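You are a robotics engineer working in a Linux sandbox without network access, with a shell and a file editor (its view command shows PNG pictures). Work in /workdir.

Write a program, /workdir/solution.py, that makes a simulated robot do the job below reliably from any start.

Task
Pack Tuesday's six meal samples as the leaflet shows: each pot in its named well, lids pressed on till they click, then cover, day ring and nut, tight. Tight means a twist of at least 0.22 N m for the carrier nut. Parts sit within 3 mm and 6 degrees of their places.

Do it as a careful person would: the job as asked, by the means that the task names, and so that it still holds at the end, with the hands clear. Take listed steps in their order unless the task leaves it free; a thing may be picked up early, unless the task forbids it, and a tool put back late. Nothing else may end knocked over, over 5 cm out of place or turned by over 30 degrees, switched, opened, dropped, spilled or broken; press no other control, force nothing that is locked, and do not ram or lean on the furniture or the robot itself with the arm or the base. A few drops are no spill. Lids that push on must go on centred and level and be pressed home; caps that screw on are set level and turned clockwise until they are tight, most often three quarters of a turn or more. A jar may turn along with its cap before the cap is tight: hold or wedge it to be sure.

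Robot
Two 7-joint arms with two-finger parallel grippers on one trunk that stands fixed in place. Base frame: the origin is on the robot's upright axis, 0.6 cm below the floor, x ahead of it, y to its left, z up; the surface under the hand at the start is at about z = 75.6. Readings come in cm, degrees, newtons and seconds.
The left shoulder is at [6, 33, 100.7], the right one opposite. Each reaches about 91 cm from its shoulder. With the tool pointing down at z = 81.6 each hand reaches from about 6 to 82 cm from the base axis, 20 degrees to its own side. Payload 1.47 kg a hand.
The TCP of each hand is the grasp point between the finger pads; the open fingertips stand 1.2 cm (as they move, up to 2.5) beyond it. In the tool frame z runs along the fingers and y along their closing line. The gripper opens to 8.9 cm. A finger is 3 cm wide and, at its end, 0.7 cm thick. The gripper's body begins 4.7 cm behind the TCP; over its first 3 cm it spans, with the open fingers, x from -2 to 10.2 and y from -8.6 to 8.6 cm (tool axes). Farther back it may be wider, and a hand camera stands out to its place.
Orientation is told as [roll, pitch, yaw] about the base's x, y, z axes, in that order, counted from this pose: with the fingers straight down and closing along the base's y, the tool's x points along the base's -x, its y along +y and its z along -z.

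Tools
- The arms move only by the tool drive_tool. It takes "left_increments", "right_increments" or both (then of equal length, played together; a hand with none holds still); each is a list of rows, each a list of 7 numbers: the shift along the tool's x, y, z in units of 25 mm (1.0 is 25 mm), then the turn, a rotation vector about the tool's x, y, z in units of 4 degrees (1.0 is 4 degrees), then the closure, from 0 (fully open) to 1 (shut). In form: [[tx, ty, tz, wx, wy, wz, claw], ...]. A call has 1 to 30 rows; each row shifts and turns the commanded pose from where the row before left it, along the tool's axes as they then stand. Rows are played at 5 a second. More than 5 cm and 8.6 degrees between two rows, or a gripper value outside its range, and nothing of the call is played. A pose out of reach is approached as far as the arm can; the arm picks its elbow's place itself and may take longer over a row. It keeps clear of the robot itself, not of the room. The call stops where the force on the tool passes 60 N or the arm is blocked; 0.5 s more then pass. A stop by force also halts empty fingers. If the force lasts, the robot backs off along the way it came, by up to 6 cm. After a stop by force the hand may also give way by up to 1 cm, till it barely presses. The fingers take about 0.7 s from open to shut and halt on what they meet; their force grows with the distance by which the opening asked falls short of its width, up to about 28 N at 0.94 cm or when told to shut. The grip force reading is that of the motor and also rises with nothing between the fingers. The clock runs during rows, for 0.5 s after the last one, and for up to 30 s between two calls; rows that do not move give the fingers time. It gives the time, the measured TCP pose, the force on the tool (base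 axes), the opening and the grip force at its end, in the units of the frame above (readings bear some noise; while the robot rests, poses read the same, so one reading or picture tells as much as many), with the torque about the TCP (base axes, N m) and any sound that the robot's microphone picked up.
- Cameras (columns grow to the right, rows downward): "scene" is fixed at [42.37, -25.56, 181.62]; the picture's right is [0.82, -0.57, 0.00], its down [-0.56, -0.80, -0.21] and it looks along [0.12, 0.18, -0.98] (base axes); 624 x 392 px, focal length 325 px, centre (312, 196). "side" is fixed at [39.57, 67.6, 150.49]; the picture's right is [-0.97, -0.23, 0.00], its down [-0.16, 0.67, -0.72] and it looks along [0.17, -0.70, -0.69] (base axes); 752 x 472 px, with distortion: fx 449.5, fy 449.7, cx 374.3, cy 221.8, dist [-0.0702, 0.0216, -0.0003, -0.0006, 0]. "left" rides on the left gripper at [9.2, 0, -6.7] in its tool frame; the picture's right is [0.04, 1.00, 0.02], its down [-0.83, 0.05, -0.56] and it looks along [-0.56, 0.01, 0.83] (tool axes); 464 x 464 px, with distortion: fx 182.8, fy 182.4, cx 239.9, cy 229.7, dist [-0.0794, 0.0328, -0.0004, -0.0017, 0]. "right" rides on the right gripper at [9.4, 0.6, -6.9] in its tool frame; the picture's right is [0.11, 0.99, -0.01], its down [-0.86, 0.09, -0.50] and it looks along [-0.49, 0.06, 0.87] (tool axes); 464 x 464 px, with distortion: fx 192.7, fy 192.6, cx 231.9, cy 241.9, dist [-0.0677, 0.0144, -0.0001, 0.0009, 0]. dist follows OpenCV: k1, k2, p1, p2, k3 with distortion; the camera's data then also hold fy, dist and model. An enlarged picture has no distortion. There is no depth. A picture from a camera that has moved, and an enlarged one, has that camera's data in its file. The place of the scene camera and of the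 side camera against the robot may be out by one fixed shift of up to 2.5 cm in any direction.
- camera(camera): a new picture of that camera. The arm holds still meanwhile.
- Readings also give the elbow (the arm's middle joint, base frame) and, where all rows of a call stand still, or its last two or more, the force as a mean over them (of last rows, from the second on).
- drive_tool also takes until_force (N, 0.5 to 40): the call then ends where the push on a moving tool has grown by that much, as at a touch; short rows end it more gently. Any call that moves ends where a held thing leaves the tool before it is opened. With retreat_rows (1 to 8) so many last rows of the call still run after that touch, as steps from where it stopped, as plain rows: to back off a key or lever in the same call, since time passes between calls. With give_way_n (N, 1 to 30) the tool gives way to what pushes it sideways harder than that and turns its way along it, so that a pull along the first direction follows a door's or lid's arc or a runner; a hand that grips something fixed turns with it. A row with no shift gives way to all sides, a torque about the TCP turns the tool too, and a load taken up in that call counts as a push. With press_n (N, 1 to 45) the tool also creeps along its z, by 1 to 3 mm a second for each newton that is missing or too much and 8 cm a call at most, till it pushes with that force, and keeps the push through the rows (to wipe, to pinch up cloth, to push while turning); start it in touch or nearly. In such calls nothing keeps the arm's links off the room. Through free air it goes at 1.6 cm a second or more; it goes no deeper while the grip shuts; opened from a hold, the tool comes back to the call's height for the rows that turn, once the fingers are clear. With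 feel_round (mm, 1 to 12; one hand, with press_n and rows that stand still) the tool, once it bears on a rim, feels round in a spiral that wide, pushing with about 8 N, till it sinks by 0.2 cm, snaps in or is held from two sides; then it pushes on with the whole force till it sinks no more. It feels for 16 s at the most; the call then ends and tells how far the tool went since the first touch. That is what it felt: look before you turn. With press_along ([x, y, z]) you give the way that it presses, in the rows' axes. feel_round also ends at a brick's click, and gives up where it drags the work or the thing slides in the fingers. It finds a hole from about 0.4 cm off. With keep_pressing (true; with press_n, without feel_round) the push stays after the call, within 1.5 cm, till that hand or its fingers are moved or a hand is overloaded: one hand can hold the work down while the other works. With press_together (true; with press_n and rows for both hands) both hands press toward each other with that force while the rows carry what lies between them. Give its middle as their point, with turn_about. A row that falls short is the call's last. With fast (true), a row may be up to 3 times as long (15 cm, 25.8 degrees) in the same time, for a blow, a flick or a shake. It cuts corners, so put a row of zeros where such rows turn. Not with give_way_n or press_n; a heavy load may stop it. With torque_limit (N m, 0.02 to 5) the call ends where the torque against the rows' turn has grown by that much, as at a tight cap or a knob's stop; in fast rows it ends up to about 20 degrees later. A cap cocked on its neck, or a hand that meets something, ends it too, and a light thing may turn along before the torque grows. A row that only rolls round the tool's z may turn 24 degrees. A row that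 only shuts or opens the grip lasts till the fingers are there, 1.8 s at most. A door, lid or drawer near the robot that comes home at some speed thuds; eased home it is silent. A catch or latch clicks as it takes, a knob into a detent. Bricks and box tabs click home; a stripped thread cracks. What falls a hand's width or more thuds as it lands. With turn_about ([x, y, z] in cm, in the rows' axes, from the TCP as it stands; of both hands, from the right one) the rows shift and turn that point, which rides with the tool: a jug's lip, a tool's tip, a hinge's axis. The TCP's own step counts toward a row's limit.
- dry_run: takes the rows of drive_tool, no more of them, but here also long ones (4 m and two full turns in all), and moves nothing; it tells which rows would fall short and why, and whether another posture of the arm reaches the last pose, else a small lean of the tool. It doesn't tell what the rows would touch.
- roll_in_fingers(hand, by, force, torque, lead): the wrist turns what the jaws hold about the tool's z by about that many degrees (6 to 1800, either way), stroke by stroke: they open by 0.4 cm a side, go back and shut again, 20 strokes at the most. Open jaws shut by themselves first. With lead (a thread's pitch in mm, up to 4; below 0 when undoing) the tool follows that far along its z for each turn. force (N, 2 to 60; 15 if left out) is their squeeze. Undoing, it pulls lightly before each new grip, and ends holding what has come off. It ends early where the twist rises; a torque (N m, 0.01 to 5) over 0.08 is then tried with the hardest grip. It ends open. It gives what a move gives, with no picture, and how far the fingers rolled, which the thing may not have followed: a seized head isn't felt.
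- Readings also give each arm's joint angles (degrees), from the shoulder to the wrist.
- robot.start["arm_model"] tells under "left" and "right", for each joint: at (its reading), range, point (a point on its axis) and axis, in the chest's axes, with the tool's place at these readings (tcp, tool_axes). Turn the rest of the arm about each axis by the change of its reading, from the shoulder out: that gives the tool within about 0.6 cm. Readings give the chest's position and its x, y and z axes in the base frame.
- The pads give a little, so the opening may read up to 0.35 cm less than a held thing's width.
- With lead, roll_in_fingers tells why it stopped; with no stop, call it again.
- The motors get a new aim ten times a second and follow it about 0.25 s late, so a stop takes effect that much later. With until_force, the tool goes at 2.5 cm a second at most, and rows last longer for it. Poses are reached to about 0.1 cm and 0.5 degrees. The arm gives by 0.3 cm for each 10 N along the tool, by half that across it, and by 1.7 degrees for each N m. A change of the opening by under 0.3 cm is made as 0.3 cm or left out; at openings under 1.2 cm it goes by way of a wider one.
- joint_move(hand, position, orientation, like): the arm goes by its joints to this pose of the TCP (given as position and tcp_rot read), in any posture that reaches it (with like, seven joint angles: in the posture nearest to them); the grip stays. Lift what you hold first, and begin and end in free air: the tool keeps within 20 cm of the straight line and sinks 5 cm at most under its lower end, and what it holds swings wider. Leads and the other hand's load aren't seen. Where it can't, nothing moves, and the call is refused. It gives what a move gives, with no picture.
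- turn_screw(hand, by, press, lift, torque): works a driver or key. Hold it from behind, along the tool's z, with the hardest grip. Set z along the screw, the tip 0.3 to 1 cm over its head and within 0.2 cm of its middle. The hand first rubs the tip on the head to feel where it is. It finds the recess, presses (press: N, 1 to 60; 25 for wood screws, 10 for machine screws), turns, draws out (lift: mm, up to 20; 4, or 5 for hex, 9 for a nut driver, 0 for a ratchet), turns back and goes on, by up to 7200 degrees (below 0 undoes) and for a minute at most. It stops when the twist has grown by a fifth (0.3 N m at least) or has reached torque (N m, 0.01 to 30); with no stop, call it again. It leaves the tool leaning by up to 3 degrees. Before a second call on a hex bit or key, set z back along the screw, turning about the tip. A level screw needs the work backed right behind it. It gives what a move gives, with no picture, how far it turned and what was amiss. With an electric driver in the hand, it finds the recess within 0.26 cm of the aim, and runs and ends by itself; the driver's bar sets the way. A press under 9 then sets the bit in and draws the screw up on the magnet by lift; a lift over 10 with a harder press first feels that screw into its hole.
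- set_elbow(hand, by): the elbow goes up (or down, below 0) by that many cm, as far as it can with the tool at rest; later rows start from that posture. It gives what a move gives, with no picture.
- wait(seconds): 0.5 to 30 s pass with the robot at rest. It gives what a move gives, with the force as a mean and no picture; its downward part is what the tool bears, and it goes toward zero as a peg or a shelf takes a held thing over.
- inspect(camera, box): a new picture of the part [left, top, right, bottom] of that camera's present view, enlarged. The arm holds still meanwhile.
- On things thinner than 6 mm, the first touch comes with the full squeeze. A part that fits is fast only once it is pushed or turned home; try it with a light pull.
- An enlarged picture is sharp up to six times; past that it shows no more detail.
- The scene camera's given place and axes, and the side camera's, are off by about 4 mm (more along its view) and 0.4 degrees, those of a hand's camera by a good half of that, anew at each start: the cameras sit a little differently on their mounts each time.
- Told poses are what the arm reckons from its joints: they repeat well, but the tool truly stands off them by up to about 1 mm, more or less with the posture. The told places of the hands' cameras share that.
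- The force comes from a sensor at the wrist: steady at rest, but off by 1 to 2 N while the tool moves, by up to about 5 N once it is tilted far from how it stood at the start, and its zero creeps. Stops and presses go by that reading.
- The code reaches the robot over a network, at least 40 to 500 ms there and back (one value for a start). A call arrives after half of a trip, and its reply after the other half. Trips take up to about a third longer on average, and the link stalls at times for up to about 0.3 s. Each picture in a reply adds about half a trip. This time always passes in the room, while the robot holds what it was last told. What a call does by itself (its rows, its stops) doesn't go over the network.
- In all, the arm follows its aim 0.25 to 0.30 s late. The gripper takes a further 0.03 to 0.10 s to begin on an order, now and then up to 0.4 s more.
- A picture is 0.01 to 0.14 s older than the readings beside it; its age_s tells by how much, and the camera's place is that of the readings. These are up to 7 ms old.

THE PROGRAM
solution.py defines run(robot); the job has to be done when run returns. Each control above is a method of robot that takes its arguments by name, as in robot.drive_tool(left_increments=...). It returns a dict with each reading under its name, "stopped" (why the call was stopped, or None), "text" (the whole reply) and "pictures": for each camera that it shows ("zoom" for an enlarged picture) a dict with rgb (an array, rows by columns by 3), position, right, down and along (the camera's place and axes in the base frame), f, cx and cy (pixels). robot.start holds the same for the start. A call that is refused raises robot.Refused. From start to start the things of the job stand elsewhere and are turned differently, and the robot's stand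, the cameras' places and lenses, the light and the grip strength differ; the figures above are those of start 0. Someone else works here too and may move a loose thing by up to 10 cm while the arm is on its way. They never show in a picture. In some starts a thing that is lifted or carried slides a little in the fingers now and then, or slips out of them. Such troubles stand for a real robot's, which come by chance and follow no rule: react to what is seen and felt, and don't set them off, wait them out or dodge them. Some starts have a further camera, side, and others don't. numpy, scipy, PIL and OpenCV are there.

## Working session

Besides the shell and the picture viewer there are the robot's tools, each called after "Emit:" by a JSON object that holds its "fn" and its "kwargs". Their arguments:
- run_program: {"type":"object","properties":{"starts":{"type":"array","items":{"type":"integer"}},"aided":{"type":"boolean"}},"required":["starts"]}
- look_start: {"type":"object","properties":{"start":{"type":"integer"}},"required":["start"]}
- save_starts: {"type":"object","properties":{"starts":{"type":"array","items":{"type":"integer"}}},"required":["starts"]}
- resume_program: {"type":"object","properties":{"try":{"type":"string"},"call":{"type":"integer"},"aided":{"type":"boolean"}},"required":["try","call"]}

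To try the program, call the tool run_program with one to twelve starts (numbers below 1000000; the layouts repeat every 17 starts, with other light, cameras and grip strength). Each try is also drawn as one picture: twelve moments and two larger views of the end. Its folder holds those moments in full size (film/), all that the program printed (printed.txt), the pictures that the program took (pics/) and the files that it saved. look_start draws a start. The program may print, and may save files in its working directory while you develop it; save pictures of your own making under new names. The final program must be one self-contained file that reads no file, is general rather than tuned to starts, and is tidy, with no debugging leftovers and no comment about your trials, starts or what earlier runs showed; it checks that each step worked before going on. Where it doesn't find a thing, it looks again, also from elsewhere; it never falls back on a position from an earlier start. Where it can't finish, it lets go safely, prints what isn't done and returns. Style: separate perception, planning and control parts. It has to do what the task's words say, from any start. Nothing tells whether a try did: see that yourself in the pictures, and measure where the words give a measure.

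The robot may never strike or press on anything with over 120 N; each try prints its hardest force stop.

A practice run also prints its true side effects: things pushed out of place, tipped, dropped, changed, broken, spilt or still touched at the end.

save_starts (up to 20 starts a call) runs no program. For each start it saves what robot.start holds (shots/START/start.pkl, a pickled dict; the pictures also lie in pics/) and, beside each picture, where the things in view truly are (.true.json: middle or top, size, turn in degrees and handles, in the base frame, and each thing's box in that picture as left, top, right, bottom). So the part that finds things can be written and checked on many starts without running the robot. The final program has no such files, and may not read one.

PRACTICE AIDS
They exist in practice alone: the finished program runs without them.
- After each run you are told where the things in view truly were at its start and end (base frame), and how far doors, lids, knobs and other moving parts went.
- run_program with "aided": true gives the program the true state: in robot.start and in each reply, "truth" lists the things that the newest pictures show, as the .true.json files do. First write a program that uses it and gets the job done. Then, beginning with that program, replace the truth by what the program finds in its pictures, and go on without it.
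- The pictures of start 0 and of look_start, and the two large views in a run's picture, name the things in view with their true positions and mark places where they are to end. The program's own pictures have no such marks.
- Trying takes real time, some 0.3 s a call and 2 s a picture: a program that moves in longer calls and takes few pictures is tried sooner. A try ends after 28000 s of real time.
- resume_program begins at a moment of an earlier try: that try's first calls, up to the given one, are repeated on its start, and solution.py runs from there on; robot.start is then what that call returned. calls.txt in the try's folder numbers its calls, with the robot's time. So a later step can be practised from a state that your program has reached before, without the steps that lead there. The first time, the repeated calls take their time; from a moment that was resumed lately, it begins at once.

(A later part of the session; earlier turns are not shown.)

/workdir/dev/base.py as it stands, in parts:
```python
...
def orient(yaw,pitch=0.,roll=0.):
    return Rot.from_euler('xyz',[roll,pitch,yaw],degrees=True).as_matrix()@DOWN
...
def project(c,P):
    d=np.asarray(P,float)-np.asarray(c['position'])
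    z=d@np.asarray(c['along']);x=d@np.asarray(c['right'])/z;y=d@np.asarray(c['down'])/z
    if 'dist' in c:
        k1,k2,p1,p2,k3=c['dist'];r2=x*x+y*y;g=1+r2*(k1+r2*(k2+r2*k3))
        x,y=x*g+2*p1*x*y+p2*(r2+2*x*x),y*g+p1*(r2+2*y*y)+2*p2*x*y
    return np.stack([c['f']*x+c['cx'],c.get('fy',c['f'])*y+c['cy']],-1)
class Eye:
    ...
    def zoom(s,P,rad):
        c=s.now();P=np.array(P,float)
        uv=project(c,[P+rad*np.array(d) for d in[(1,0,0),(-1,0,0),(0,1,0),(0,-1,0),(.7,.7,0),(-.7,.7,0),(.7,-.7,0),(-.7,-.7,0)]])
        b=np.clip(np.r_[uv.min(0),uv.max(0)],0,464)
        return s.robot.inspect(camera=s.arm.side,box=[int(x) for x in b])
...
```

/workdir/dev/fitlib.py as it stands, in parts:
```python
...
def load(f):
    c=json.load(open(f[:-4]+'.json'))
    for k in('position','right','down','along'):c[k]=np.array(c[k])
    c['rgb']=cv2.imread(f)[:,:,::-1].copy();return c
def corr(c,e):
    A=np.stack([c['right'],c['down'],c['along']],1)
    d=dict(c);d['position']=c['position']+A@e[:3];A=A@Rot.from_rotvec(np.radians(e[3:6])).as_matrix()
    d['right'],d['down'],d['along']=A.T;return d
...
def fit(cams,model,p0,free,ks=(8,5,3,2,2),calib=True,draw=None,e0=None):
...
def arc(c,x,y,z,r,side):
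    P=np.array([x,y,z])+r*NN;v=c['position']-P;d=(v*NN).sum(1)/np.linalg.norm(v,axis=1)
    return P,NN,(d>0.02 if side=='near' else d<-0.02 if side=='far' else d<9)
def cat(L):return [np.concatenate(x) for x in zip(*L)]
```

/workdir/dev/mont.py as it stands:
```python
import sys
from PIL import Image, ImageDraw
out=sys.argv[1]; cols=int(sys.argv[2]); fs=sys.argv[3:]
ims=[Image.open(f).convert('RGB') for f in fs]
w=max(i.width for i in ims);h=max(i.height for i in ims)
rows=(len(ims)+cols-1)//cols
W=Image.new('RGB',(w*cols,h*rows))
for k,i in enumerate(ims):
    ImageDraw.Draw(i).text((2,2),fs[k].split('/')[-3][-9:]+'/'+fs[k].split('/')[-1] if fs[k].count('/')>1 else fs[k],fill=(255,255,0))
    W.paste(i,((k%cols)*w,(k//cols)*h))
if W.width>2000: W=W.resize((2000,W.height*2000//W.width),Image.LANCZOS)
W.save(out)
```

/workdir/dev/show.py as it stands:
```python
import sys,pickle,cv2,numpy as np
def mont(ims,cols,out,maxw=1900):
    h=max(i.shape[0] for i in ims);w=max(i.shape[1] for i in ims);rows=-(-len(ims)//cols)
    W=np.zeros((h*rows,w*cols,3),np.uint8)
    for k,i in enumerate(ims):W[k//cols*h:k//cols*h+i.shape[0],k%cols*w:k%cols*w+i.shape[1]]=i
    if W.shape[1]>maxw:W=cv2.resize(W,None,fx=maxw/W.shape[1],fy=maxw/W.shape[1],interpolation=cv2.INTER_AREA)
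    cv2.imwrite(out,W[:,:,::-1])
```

View /workdir/out/m1.png

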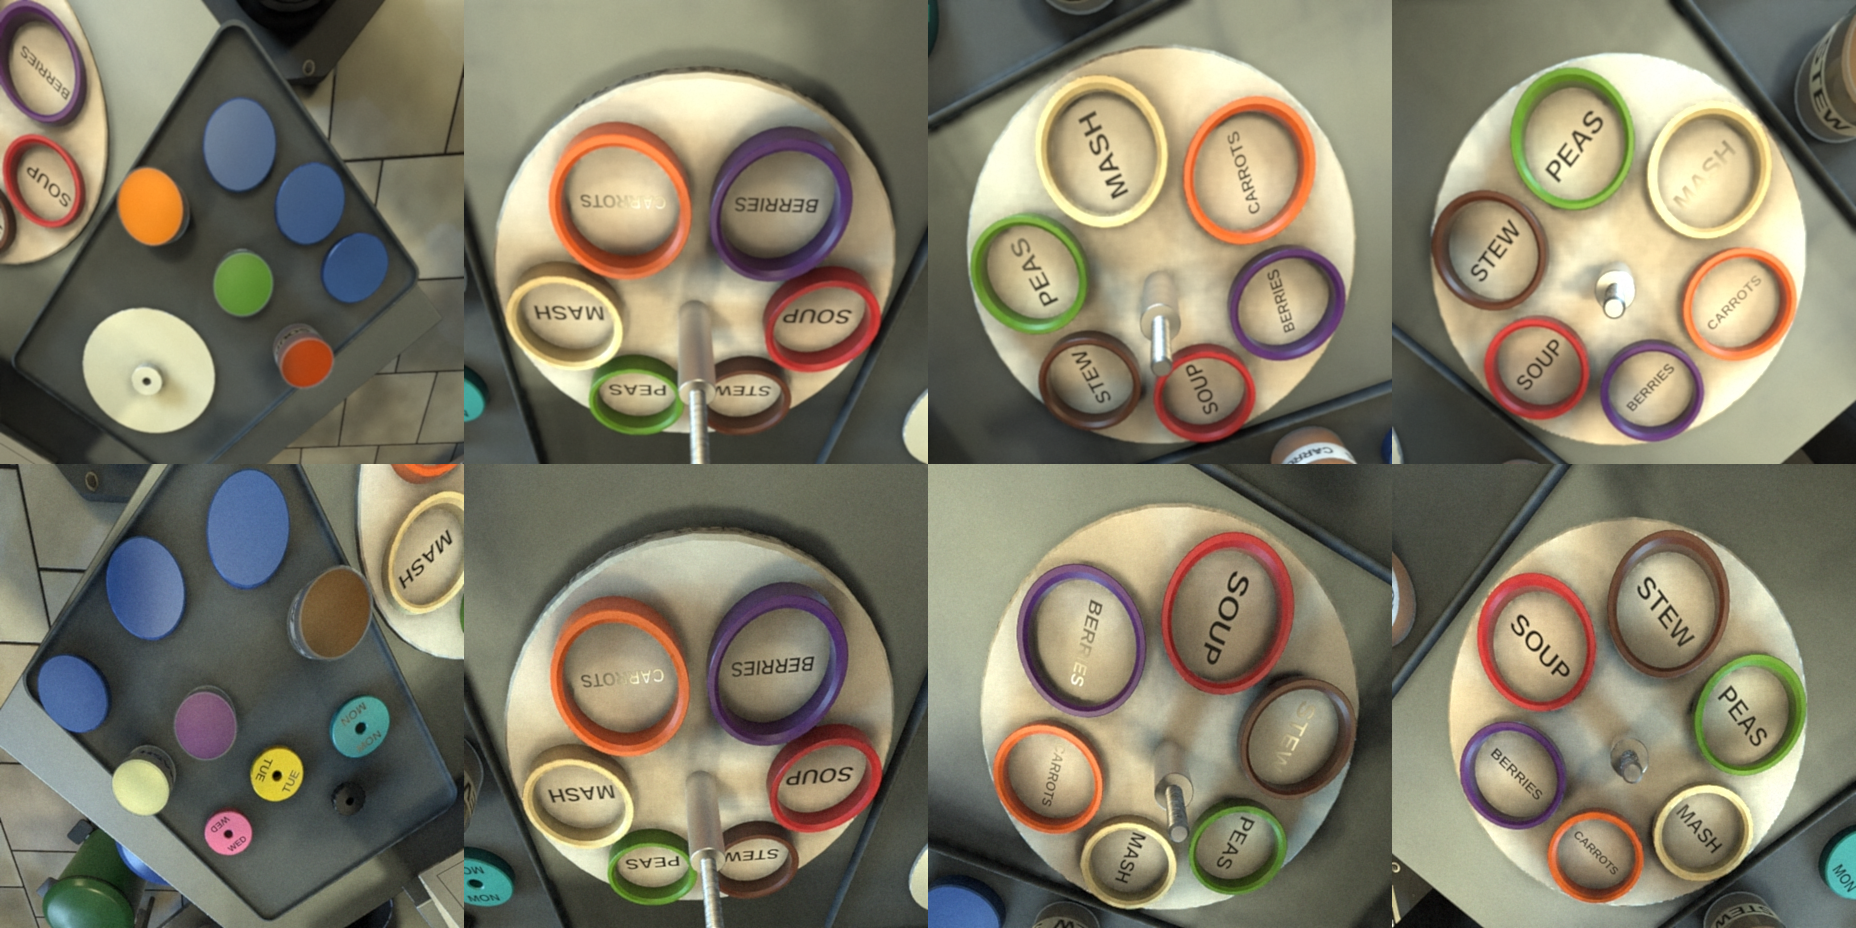

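```bash
cd /workdir; cat > dev/v1.py <<'E'
from fitlib import *
from show import mont
import glob
d=pickle.load(open('runs/008_start6/data.pkl','rb'));D=d['D']
ims=[D[i]['pic']['rgb'] for i in(17,35)]
for s in (5,8,16,22,30,1003):
    d=pickle.load(open(f'shots/{s}/start.pkl','rb'));ims.append(d['pictures']['left']['rgb'])
mont(ims,4,'out/m1.png')
P=np.array([[*d['left_position'],*d['right_position'],*d['pictures']['scene']['position']] for d in (pickle.load(open(f'shots/{s}/start.pkl','rb')) for s in range(34))])
print(P.min(0),P.max(0))
print([f[-12:] for f in sorted(glob.glob('runs/007_start2/pics/*zoom.png'))])
E
python dev/v1.py; cat dev/e3.py | head -70
```

```text
[ 32.87   6.15  98.65  34.44 -32.61  99.06   5.04 -25.9  173.81] [ 51.08  49.26 115.4   55.44   2.82 114.37  70.31  37.81 222.22]
['006_zoom.png', '012_zoom.png', '017_zoom.png', '022_zoom.png', '025_zoom.png', '031_zoom.png', '036_zoom.png', '038_zoom.png', '051_zoom.png', '055_zoom.png', '056_zoom.png', '061_zoom.png', '067_zoom.png', '072_zoom.png', '077_zoom.png', '080_zoom.png', '086_zoom.png', '092_zoom.png', '094_zoom.png', '099_zoom.png', '113_zoom.png', '115_zoom.png', '116_zoom.png', '121_zoom.png', '127_zoom.png', '131_zoom.png', '134_zoom.png', '137_zoom.png', '142_zoom.png', '147_zoom.png', '152_zoom.png', '154_zoom.png', '158_zoom.png', '161_zoom.png', '167_zoom.png', '171_zoom.png', '174_zoom.png', '176_zoom.png', '179_zoom.png', '182_zoom.png', '185_zoom.png']
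class Arm2(Arm):
    def __init__(s,robot,side):
        super().__init__(robot,side);s.cp=s.p.copy();s.cR=s.R.copy()
    def show(s,tag=''):
        r=s.r;k=s.side
        extra=[l for l in r['text'].split('\n') if not l.startswith(('left_','right_','chest','t:')) and 'joints allow' not in l]
        print(tag,k[0],r.get('t'),s.p,'err',(s.p-s.cp).round(2),np.degrees(Rot.from_matrix(s.R@s.cR.T).as_rotvec()).round(1),'F',s.f,'T',r[k+'_ft_torque'],'w',s.w,r[k+'_finger_force'],'q',r[k+'_joint angles'],extra or '')
    def drive(s,rows,tag='',**kw):
        r=s.robot.drive_tool(**{s.side+'_increments':[[float(x) for x in row] for row in rows]},**kw);s.take(r)
        p0=s.cp.copy()
        for row in rows:
            s.cp=s.cp+s.cR@np.array(row[:3])*2.5;s.cR=s.cR@Rot.from_rotvec(np.radians(np.array(row[3:6])*4)).as_matrix()
        if "row's line" in r['text']:
            d=(s.cp-p0)/max(1e-6,np.linalg.norm(s.cp-p0));s.cp=p0+d*((s.p-p0)@d)
        s.show(tag)
        if 'now the measured' in r['text'] or 'out of reach' in r['text'] or 'press_n' in kw: s.sync()
        return r
    def sync(s): s.cp=s.p.copy();s.cR=s.R.copy()
    def move(s,p,R=None,step=4.,tag='move',**kw):
        R=s.cR if R is None else R
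        rows=s.rows(p,R,step,p0=s.cp,R0=s.cR)
        for i in range(0,len(rows),30): r=s.drive(rows[i:i+30],tag,**kw)
        return r
def run(robot):
    A={1:Arm2(robot,'left'),-1:Arm2(robot,'right')};E={k:Eye(robot,a) for k,a in A.items()}
    T=robot.start;ct=things(T,'sample carrier')[0];K=ct['size'][0]/22.4;C=np.array(ct['centre'][:2]);ZB=ct['foot_top_z'][0]+1.22*K
    WELL={n:ct['yaw']+60*i for i,n in enumerate(['mash','peas','stew','soup','berries','carrots'])}
    def well(n):a=np.radians(WELL[n]);return C+7.28*K*np.array([np.cos(a),np.sin(a)])
    def wyaw(n,sg):
        c=[WELL[n]-90+d+180*k for d in(-20,20) for k in range(-3,4)]
        return min([y for y in c if 10<y*sg<200],key=lambda y:abs(y-70*sg))
    def side(P,rad,name):
        uv=project(T['pictures']['side'],P);h=rad*5
        r=robot.inspect(camera='side',box=[int(uv[0]-h),int(uv[1]-h),int(uv[0]+h),int(uv[1]+h)])
        print('   TRUE',[(t['name'][:9],t['centre'],t['tilt'],t['yaw'],t['foot_top_z']) for t in r['truth'] if name in t['name'] and np.linalg.norm(np.array(t['centre'][:2])-P[:2])<3])
    def park(sg): A[sg].move([45,C[1]+sg*30,100],orient(70*sg))
    for sg,a in A.items():
        a.take(robot.joint_move(hand=a.side,position=[45,C[1]+sg*30,100],orientation=[0,0,70*sg],like=[0,-15,0,128,0,68,-110]));a.cp=np.array([45,C[1]+sg*30,100]);a.cR=orient(70*sg);a.show('jm')
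    lids=things(T,'lid')
    def pick(sg,t,yaw,tipz):
        a=A[sg];e=E[sg];p=np.array(t['centre']);d=t['size'][0] if 'cover' not in t['name'] else 3.4*K
        z=tipz+tip_beyond(d);a.claw=1-(d+1.6)/8.9;a.move([p[0],p[1],94],orient(yaw));a.move([p[0],p[1],z+6]);r=e.zoom(p,t['size'][0]/2+2)
        t=min(things(r,t['name']),key=lambda t:np.linalg.norm(t['centre']-p));p=np.array(t['centre']);a.move([p[0],p[1],z+5])
        a.move([p[0],p[1],z],step=2);a.grip(0);a.move([p[0],p[1],z+2]);e.zoom(p+[0,0,2.5],t['size'][0]/2+1.5);a.move([p[0],p[1],94],step=3);return z-t['foot_top_z'][0],d
    for sg in(1,-1):
        a=A[sg];e=E[sg]
        t=min([t for t in things(T,'pot') if (t['centre'][1]-C[1])*sg>0],key=lambda t:abs(t['centre'][1]-C[1]));n=t['name'].split()[0];print('---',n)
        h,d=pick(sg,t,90*sg,t['foot_top_z'][1]-3);w=well(n);R=orient(wyaw(n,sg));zs=ZB+h
        a.move([*w,94],R);a.move([*w,zs+2.2],R);e.zoom([*w,zs-1],6);print('seat',zs)
        a.move([*w,zs-.4],R,step=.3,until_force=8);a.grip(d+1);a.move([*w,94],R);side(np.r_[w,zs],6,'pot')
        t=min([t for t in lids if (t['centre'][1]-C[1])*sg>0],key=lambda t:abs(abs(t['centre'][1]-C[1])-26));print('--- lid')
        h,d=pick(sg,t,45*sg,t['foot_top_z'][0]+.5);zs=ZB+5.9*K+h
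        a.move([*w,94],R);a.move([*w,zs+1],R);e.zoom([*w,zs-2],5);print('rim at',zs)
        a.move([*w,zs-1.6],R,step=.15,until_force=3);side(np.r_[w,zs],8,'lid')
        if sg==1:
            for k in range(10):
                r=a.move(a.cp-[0,0,.25],R,tag='push')
                if a.f[2]>45:break
            side(np.r_[w,zs],8,'lid');a.move(a.p*[0,0,1]+a.cp*[1,1,0]);a.grip(d+.8);a.move([*w,94],R)
        else:
            a.grip(d+.8);a.move([*w,zs+3],R);a.grip(0);e.zoom([*w,zs-2],5);a.move([*w,zs-2],R,step=.2,until_force=3)
            for k in range(10):
                r=a.move(a.cp-[0,0,.25],R,tag='push')
                if a.f[2]>45:break
            side(np.r_[w,zs],8,'lid');a.move([*w,94],R)
        e.zoom([*w,zs-2],5);side(np.r_[w,zs],8,'lid');park(sg)
    top=ct['foot_top_z'][1]
    for name,sg,seat in(('cover',1,6.47),('ring',-1,8.37),('nut',-1,9.67)):
        print('---',name);a=A[sg];e=E[sg];t=things(T,name)[0]
        h,d=pick(sg,t,70*sg,t['foot_top_z'][0]+(.7 if sg==1 else .3));R=orient(60*sg)
```

View /workdir/out/m1.png

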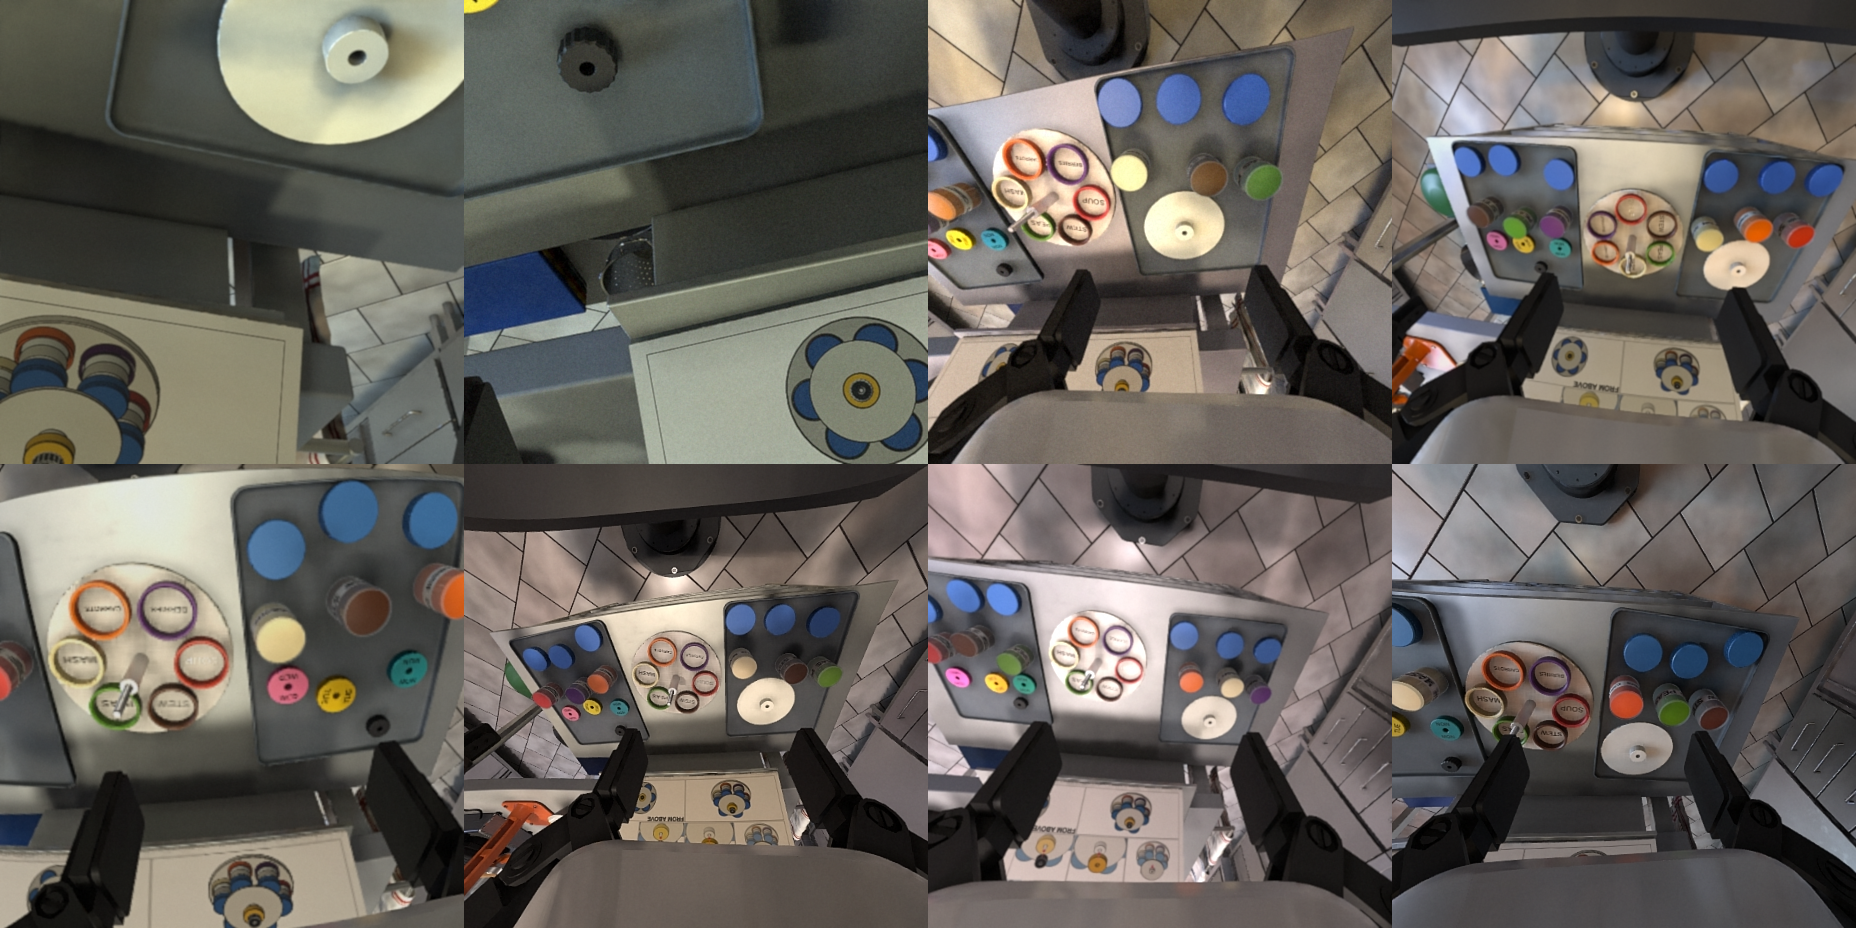

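```bash
cd /workdir; P=runs/007_start2/pics; python dev/mont.py out/m1.png 4 $P/012_zoom.png $P/031_zoom.png $P/036_zoom.png $P/055_zoom.png $P/131_zoom.png $P/152_zoom.png $P/171_zoom.png $P/099_zoom.png
python - <<'E'
import pickle,numpy as np,sys
sys.path.insert(0,'dev')
from base import *
L=[]
for s in range(40):
    d=pickle.load(open(f'shots/{s}/start.pkl','rb'))
    for k in('left','right'):
        c=d['pictures'][k];a=d[k+'_tcp_rot'];R=orient(a[2],a[1],a[0]);al=R.T@c['along']
        L.append([*(R.T@(c['position']-np.array(d[k+'_position']))),c['f'],*c['rgb'].shape[:2],np.degrees(np.arctan2(-al[0],al[2])),np.degrees(al[1]),np.degrees(np.arctan(c['cy']/c['f'])),*a])
L=np.array(L);np.set_printoptions(suppress=True,precision=1);print(L.min(0),L.max(0),sep='\n')
E
```

```text
[  8.3  -0.6  -7.1 161.5 464.  464.   26.6  -3.9  34.7  -0.4  -0.4  -0.4]
[  9.5   0.6  -6.3 315.9 464.  464.   36.    4.   55.6   0.2   0.2   0.2]
```

View /workdir/out/m1.png

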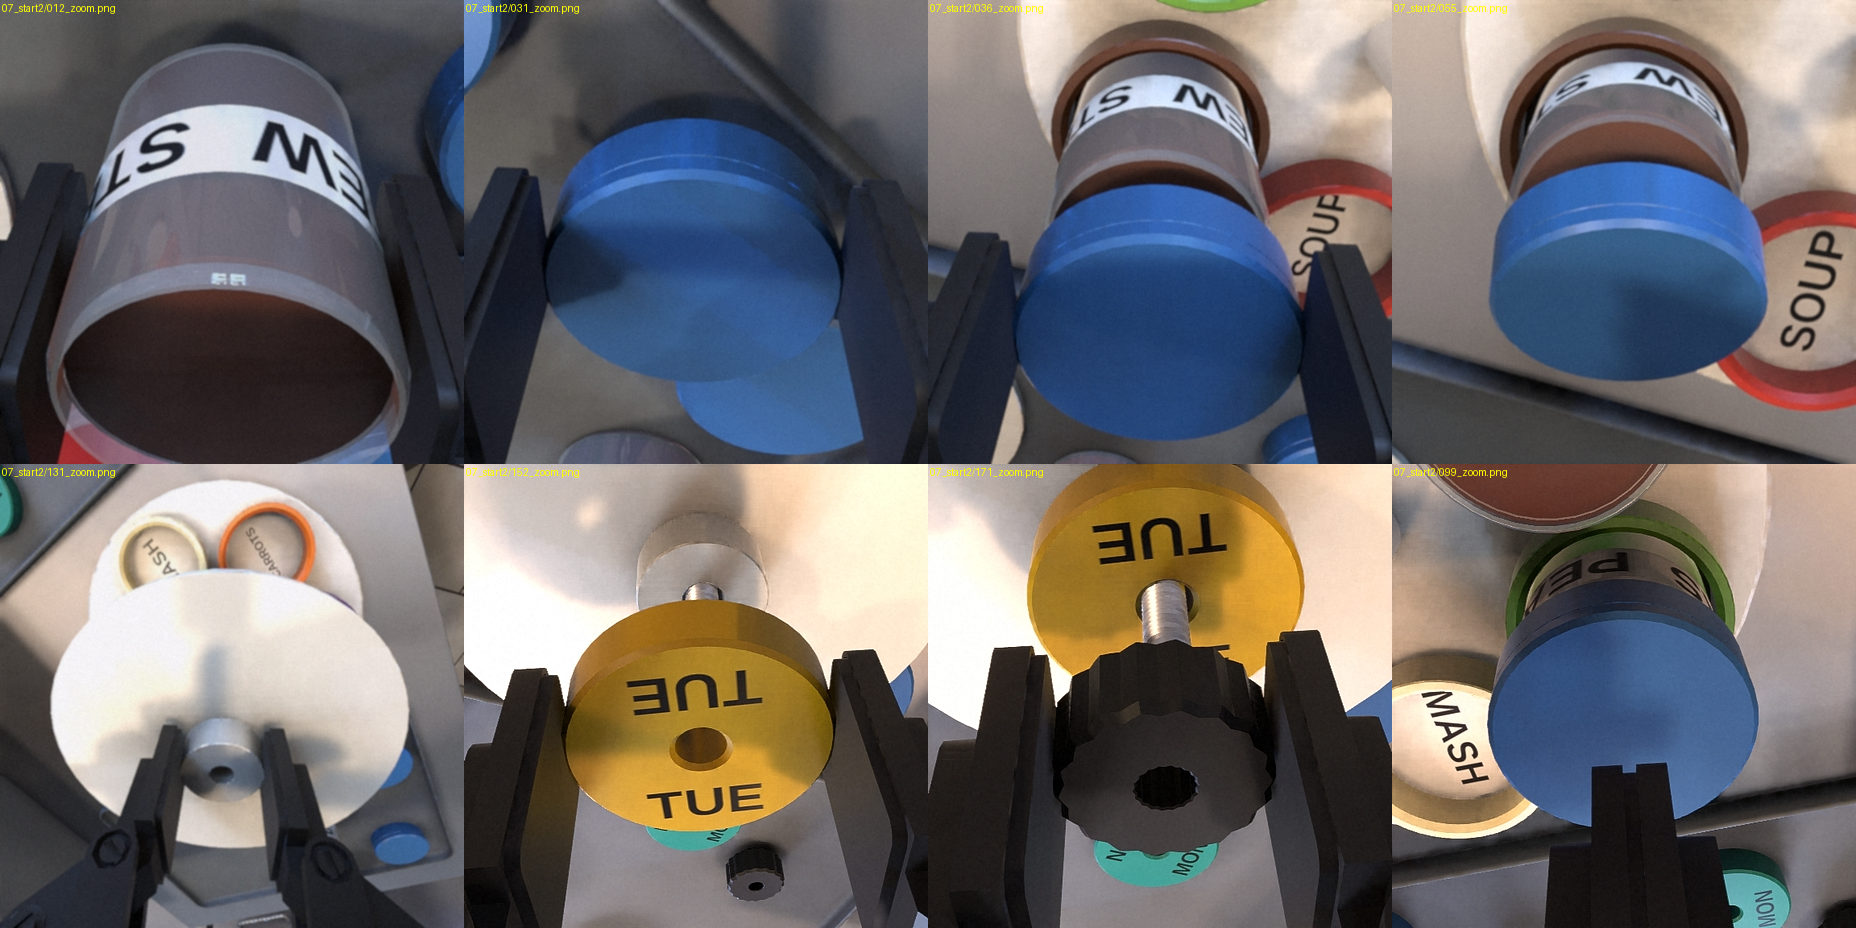

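```bash
cd /workdir; sed -n 70,100p dev/e3.py; grep -n -A45 -e '--- nut' runs/007_start2/printed.txt | cut -c1-190 | sed -e "s/ q \[.*\] / /" | tail -32
```

```text
        h,d=pick(sg,t,70*sg,t['foot_top_z'][0]+(.7 if sg==1 else .3));R=orient(60*sg)
        a.move([*C,94],R);a.move([*C,top+h+.8]);e.zoom([*C,top+1.5],t['size'][0]/2+2);print('top',top+h,'seat',ZB+seat*K+h)
        a.move([*C,ZB+seat*K+h-.3],step=.25,until_force=4);side(np.r_[C,top],8,name)
        if name=='nut':break
        a.grip(d+1);a.move([*C,94],R);e.zoom([*C,top-3],12)
        if sg==1:park(1)
    a.drive([[0,0,0,0,0,3,1]]*15,'turn',press_n=5,torque_limit=.28);side(np.r_[C,top],8,'carrier')
    for k in range(5):
        r=robot.roll_in_fingers(hand='right',by=720,force=20,torque=.3,lead=1.5);a.take(r);a.show('roll');a.sync();side(np.r_[C,top],8,'carrier')
        if 'twist' in r['text']:break
    a.move(a.cp+[0,0,6])
124:--- nut
125-move r 150.4 [60.94 -6.21 94.12] err [-0.06 -0.01  0.12] [ 0.2 -0.   0.1] F [-0.6  0.9  0.5] T [-0.11, -0.08, 0.01] w 4.8 0.0 
126-move r 151.7 [60.93 -6.15 85.02] err [-0.07  0.05  0.18] [ 0.  -0.4  0.2] F [-2.   0.7  1.7] T [-0.02, -0.22, 0.09] w 4.8 0.1 
127-move r 153.5 [60.98 -6.24 83.91] err [-0.02 -0.04  0.07] [ 0.  -0.1  0.1] F [0.1 0.1 0.2] T [-0.03, 0.02, 0.01] w 4.8 0.0 
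128-move r 154.9 [60.92 -6.2  78.9 ] err [-0.08  0.    0.06] [ 0.  -0.1  0.1] F [0.  0.3 0.5] T [-0.04, -0.01, 0.01] w 4.8 0.2 
129-grip 0.00 r 155.9 [60.92 -6.21 78.87] err [-0.08 -0.01  0.03] [ 0.  -0.1  0.1] F [-0.1  0.3  0.3] T [-0.06, 0.0, 0.0] w 3.15 28.1 
130-move r 156.9 [60.93 -6.17 80.88] err [-0.07  0.03  0.04] [ 0.  -0.1  0.1] F [-0.1  0.2 -0.1] T [-0.04, -0.02, 0.0] w 3.15 28.1 
131-move r 158.7 [60.89 -6.2  93.99] err [-0.11  0.   -0.01] [0.  0.  0.1] F [ 0.2  0.3 -0.2] T [-0.05, 0.05, 0.01] w 3.15 27.9 
132-move r 161.3 [46.69 12.96 94.  ] err [-0.01 -0.04  0.  ] [-0.1  0.  -0.1] F [ 0.   0.1 -0.1] T [-0.02, 0.0, -0.01] w 3.15 27.7 
133-move r 162.9 [46.74 12.96 90.91] err [ 0.04 -0.04 -0.03] [-0.1  0.  -0.1] F [-0.2  0.4 -0.1] T [-0.06, -0.02, 0.0] w 3.15 27.7 
134-top 90.13527267879434 seat 88.49603160736575
135-move r 165.6 [46.68 13.   89.22] err [-0.02  0.    0.  ] [-0.1  0.  -0.1] F [0.3 0.3 0.6] T [-0.04, 0.02, 0.01] w 3.15 27.8 ["stopped in ro
136-   TRUE [('carrier n', [46.7, 13.0, 87.3], 0, 151.0, [86.4, 88.2])]
137-turn r 169.4 [46.71 12.94 89.14] err [ 0.01 -0.06 -0.08] [ 0.   0.1 -0.3] F [-1.4 -2.4  3.9] T [-0.05, 0.06, 0.01] w 3.15 27.7 
138-   TRUE [('sample ca', [46.7, 13.0, 81.5], 0, -84.0, [75.6, 87.4]), ('carrier c', [46.8, 13.0, 83.7], 0, 83.0, [82.8, 84.6]), ('carrier n', [46.7, 13.0, 87.3], 0, -29.0, [86.4, 88.2])]
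139-roll r 219.4 [46.84 12.89 88.83] err [ 0.13 -0.05 -0.31] [-0.1  0.3 -0.6] F [0.3 0.1 0.3] T [-0.03, 0.05, 0.01] w 4.72 0.1 ['fingers rolled: 
140-   TRUE [('sample ca', [46.8, 12.9, 81.5], 0, -85.0, [75.6, 87.4]), ('carrier c', [46.8, 12.9, 83.7], 0, 83.0, [82.8, 84.6]), ('carrier n', [46.8, 12.9, 87.0], 0, -30.0, [86.1, 87.9])]
141-roll r 270.0 [46.88 12.89 88.5 ] err [ 0.04  0.   -0.33] [-0.2  0.2 -0.5] F [0.3 0.5 0.3] T [-0.08, 0.05, 0.0] w 4.72 0.0 ['fingers rolled: 7
142-   TRUE [('sample ca', [46.8, 12.9, 81.5], 0, -85.0, [75.6, 87.4]), ('carrier c', [46.8, 13.0, 83.7], 0, 83.0, [82.8, 84.6]), ('carrier n', [46.8, 12.9, 86.8], 0, -29.0, [85.9, 87.7])]
143-roll r 318.4 [46.8  13.01 88.28] err [-0.08  0.12 -0.22] [ 1.1  0.  90.3] F [0.2 0.3 0.2] T [-0.06, 0.04, 0.0] w 4.65 0.1 ['fingers rolled: 4
144-   TRUE [('sample ca', [46.8, 13.0, 81.5], 0, 132.0, [75.6, 87.4]), ('carrier c', [46.8, 13.0, 83.7], 0, -61.0, [82.8, 84.6]), ('carrier n', [46.8, 13.0, 86.7], 0, -136.0, [85.8, 87.6])]
145-move r 319.9 [46.87 13.04 94.44] err [0.07 0.03 0.16] [ 0.3 -0.1  0.1] F [0.6 0.5 0.4] T [-0.08, 0.09, 0.01] w 0.0 22.2 ['stopped in row 2 (r
```

```bash
cd /workdir; cat > dev/f2.py <<'E'
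from fitlib import *
from show import mont
d=pickle.load(open('runs/008_start6/data.pkl','rb'));D=d['D']
def cm(p,c):
    L=[];k=p['k']
    for i in range(6):
        a=np.radians(p['yaw']+60*i);x=p['x']+7.28*k*np.cos(a);y=p['y']+7.28*k*np.sin(a)
        L+=[arc(c,x,y,p['z']+1.42*k,3.212*k,'far'),arc(c,x,y,p['z'],3.212*k,'near'),arc(c,x,y,p['z']+1.25*k,2.717*k,'near'),arc(c,x,y,p['z'],2.717*k,'far')]
    return cat(L)
E={}
for sg,I in((1,(5,6,7)),(-1,(20,21,22))):
    cams=[D[i]['pic'] for i in I]
    p=dict(x=55.7,y=1.1,z=76.17,yaw=-97,k=1.018)
    p,e=fit(cams,cm,p,['x','y','yaw'],ks=(20,14,10,6),calib=False)
    p,e=fit(cams,cm,p,list(p));E[sg]=e
k=p['k'];zf=p['z']-.72*k
# unrolled near-side and far-side radial/height profiles
ims=[]
for name,I,xy,h,r in(('pot',(8,9,10),(52.5,36.6),5.9,2.5),('lid',(26,27,28),(40.4,-32.9),1.6,2.85),('cover',(14,15,16),(66,25.6),.3,7.6),('ring',(29,30,31),(59.1,-25),1.3,2.5),('nut',(32,33,34),(66.5,-21.4),1.9,1.55)):
    cams=[D[i]['pic'] for i in I];e=E[D[I[0]]['sg']]
    if name=='pot': m=lambda p,c:cat([arc(c,p['x'],p['y'],zf+p['h']*k,p['r']*k,'near'),arc(c,p['x'],p['y'],zf+p['h2']*k,p['r']*k,'far')])
    else: m=lambda p,c:cat([arc(c,p['x'],p['y'],zf+p['h']*k,p['r']*k,'far' if name in('lid',) else 'all')])
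    q=dict(x=xy[0],y=xy[1],h=h,r=r,h2=5.5);print(name)
    q,_=fit(cams,m,q,['x','y','h','r']+['h2']*(name=='pot'),calib=False,e0=e)
    for c in cams[:2]:
        c=corr(c,e);u=c['position'][:2]-[q['x'],q['y']];u/=np.linalg.norm(u)
        R=8.5 if name=='cover' else 3.5;s=400/2/R
        rr,zz=np.meshgrid(np.arange(-R,R,1/s),np.arange(6.5 if name=='pot' else 2.5,-.5,-1/s))
        uv=project(c,np.stack([q['x']+u[0]*rr*k,q['y']+u[1]*rr*k,zf+zz*k],-1)).astype(np.float32)-.5
        def prof(r,z,t):
            uv=project(c,np.stack([q['x']+u[0]*r*k,q['y']+u[1]*r*k,zf+z*k],-1))[None].astype(np.float32)-.5
            v=cv2.remap(cv2.GaussianBlur(c['rgb'].astype(np.float32),(0,0),.8),uv[...,0],uv[...,1],cv2.INTER_LINEAR)[0];g=np.linalg.norm(gaussian_filter1d(v,2,axis=0,order=1),axis=1)
            return ' '.join('%.2f(%.1f)'%(t[i],g[i]) for i in range(1,len(g)-1) if g[i]>.9 and g[i]>g[i-1] and g[i]>=g[i+1])
        z=np.arange(-.4,h+.5,.01);ro=dict(pot=2.64,lid=3,cover=7.6,ring=2.64,nut=1.63)[name]
        print('  wall',prof(0*z+ro,z,z))
        t=np.arange(-ro-.5,ro+.5,.01);print('  top',prof(t,0*t+(q['h'] if name!='cover' else 1.9),t))
print(np.allclose(D[5]['R'].T@D[5]['pic']['along'],D[9]['R'].T@D[9]['pic']['along'],atol=.003))
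E
python dev/f2.py | cut -c1-220
```

```text
{'x': 55.824, 'y': 1.301, 'z': 76.17, 'yaw': -93.52, 'k': 1.018} e [0. 0. 0. 0. 0. 0.] mad 2.1920650296419097
{'x': 55.662, 'y': 1.119, 'z': 76.091, 'yaw': -93.077, 'k': 1.096} e [ 0.159  0.297 -1.604  0.142 -0.014 -0.313] mad 0.20728216712901437
{'x': 55.933, 'y': 1.098, 'z': 76.17, 'yaw': -93.582, 'k': 1.018} e [0. 0. 0. 0. 0. 0.] mad 2.645362216735534
{'x': 55.696, 'y': 1.133, 'z': 76.371, 'yaw': -93.366, 'k': 0.891} e [-0.152 -1.168  3.49   0.098 -0.112 -0.102] mad 0.21641764289067777
pot
{'x': 52.381, 'y': 36.745, 'h': 6.21, 'r': 2.63, 'h2': 3.489} e [ 0.159  0.297 -1.604  0.142 -0.014 -0.313] mad 0.3849832910970429
  wall 0.74(7.8) 0.90(2.2) 1.05(1.3) 3.76(6.8) 3.95(10.3) 4.41(6.2) 4.74(8.5) 5.27(7.6)
  top 1.10(9.4) 1.59(3.1) 1.74(1.6)
  wall -0.28(2.8) 2.29(7.8) 4.40(11.8)
  top 1.94(8.0) 2.31(2.6)
lid
{'x': 40.302, 'y': -32.91, 'h': 1.63, 'r': 2.816, 'h2': 5.5} e [-0.152 -1.168  3.49   0.098 -0.112 -0.102] mad 0.16341050231673288
  wall 0.31(1.1) 1.95(1.2)
  top -1.54(20.8) -1.11(1.2) -1.01(1.4) -0.84(1.3) -0.54(1.0) -0.23(14.3) 1.35(1.1) 2.47(0.9) 2.70(1.2)
  wall 0.21(0.9) 1.60(1.0)
  top -1.96(46.6) -1.75(0.9) -1.21(11.7) -1.05(4.9) -0.77(13.5) -0.17(1.2) 1.33(1.0) 3.02(1.1) 3.21(1.0)
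cover
{'x': 65.46, 'y': 25.456, 'h': 0.363, 'r': 7.472, 'h2': 5.5} e [ 0.159  0.297 -1.604  0.142 -0.014 -0.313] mad 0.15875645199455093
  wall -0.35(2.7) 0.03(4.8) 0.10(4.5)
  top -2.54(6.6) -2.22(1.4) -2.15(1.3) -2.08(1.3) -1.86(1.5) -1.32(11.3) 0.05(1.5) 0.22(3.7) 1.57(1.4) 1.78(1.3) 2.11(1.7)
  wall 
  top -8.07(3.1) -2.76(1.2) -1.08(6.9) -0.48(8.8) 1.15(3.3) 1.31(4.8) 2.38(1.6) 2.54(1.3) 6.72(1.1)
ring
{'x': 59.067, 'y': -25.008, 'h': 1.39, 'r': 2.456, 'h2': 5.5} e [-0.152 -1.168  3.49   0.098 -0.112 -0.102] mad 0.37111462223617814
  wall -0.26(29.4) -0.06(30.5) 0.87(41.2) 0.97(5.6) 1.30(4.6)
  top -1.18(32.4) -0.04(1.3) 0.22(26.5) 0.60(1.1) 0.67(1.1) 0.96(34.1) 1.11(33.8) 2.00(9.3) 2.19(21.3) 2.73(4.8) 3.02(5.8) 3.10(41.3)
  wall 0.09(21.6) 0.32(21.5) 1.00(1.1) 1.13(1.0) 1.53(31.9)
  top -1.60(28.0) -1.20(1.1) -0.82(1.3) -0.48(1.1) -0.33(24.5) -0.21(1.2) 0.29(23.1) 0.37(26.8) 0.60(32.9) 0.75(32.8) 0.99(1.1) 1.19(1.2) 1.46(18.4) 1.64(15.4) 1.90(1.3) 2.03(1.1) 2.21(1.0) 2.31(6.5) 2.39(1.0) 2.54(39.2)
nut
{'x': 66.478, 'y': -21.44, 'h': 1.991, 'r': 1.534, 'h2': 5.5} e [-0.152 -1.168  3.49   0.098 -0.112 -0.102] mad 0.2004269578353633
  wall 0.53(10.5) 0.92(1.0) 1.43(6.6) 1.85(1.2)
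  top 0.10(31.7) 0.68(1.5) 0.80(1.0) 1.11(12.8) 1.77(1.2) 2.09(2.3)
  wall -0.20(1.0) 0.94(14.9) 1.65(0.9) 2.14(10.7) 2.29(1.1)
  top -0.37(32.2) -0.24(1.1) 0.51(6.8) 0.83(0.9) 1.07(0.9) 1.40(1.0) 1.51(12.4) 1.96(1.0)
True
```

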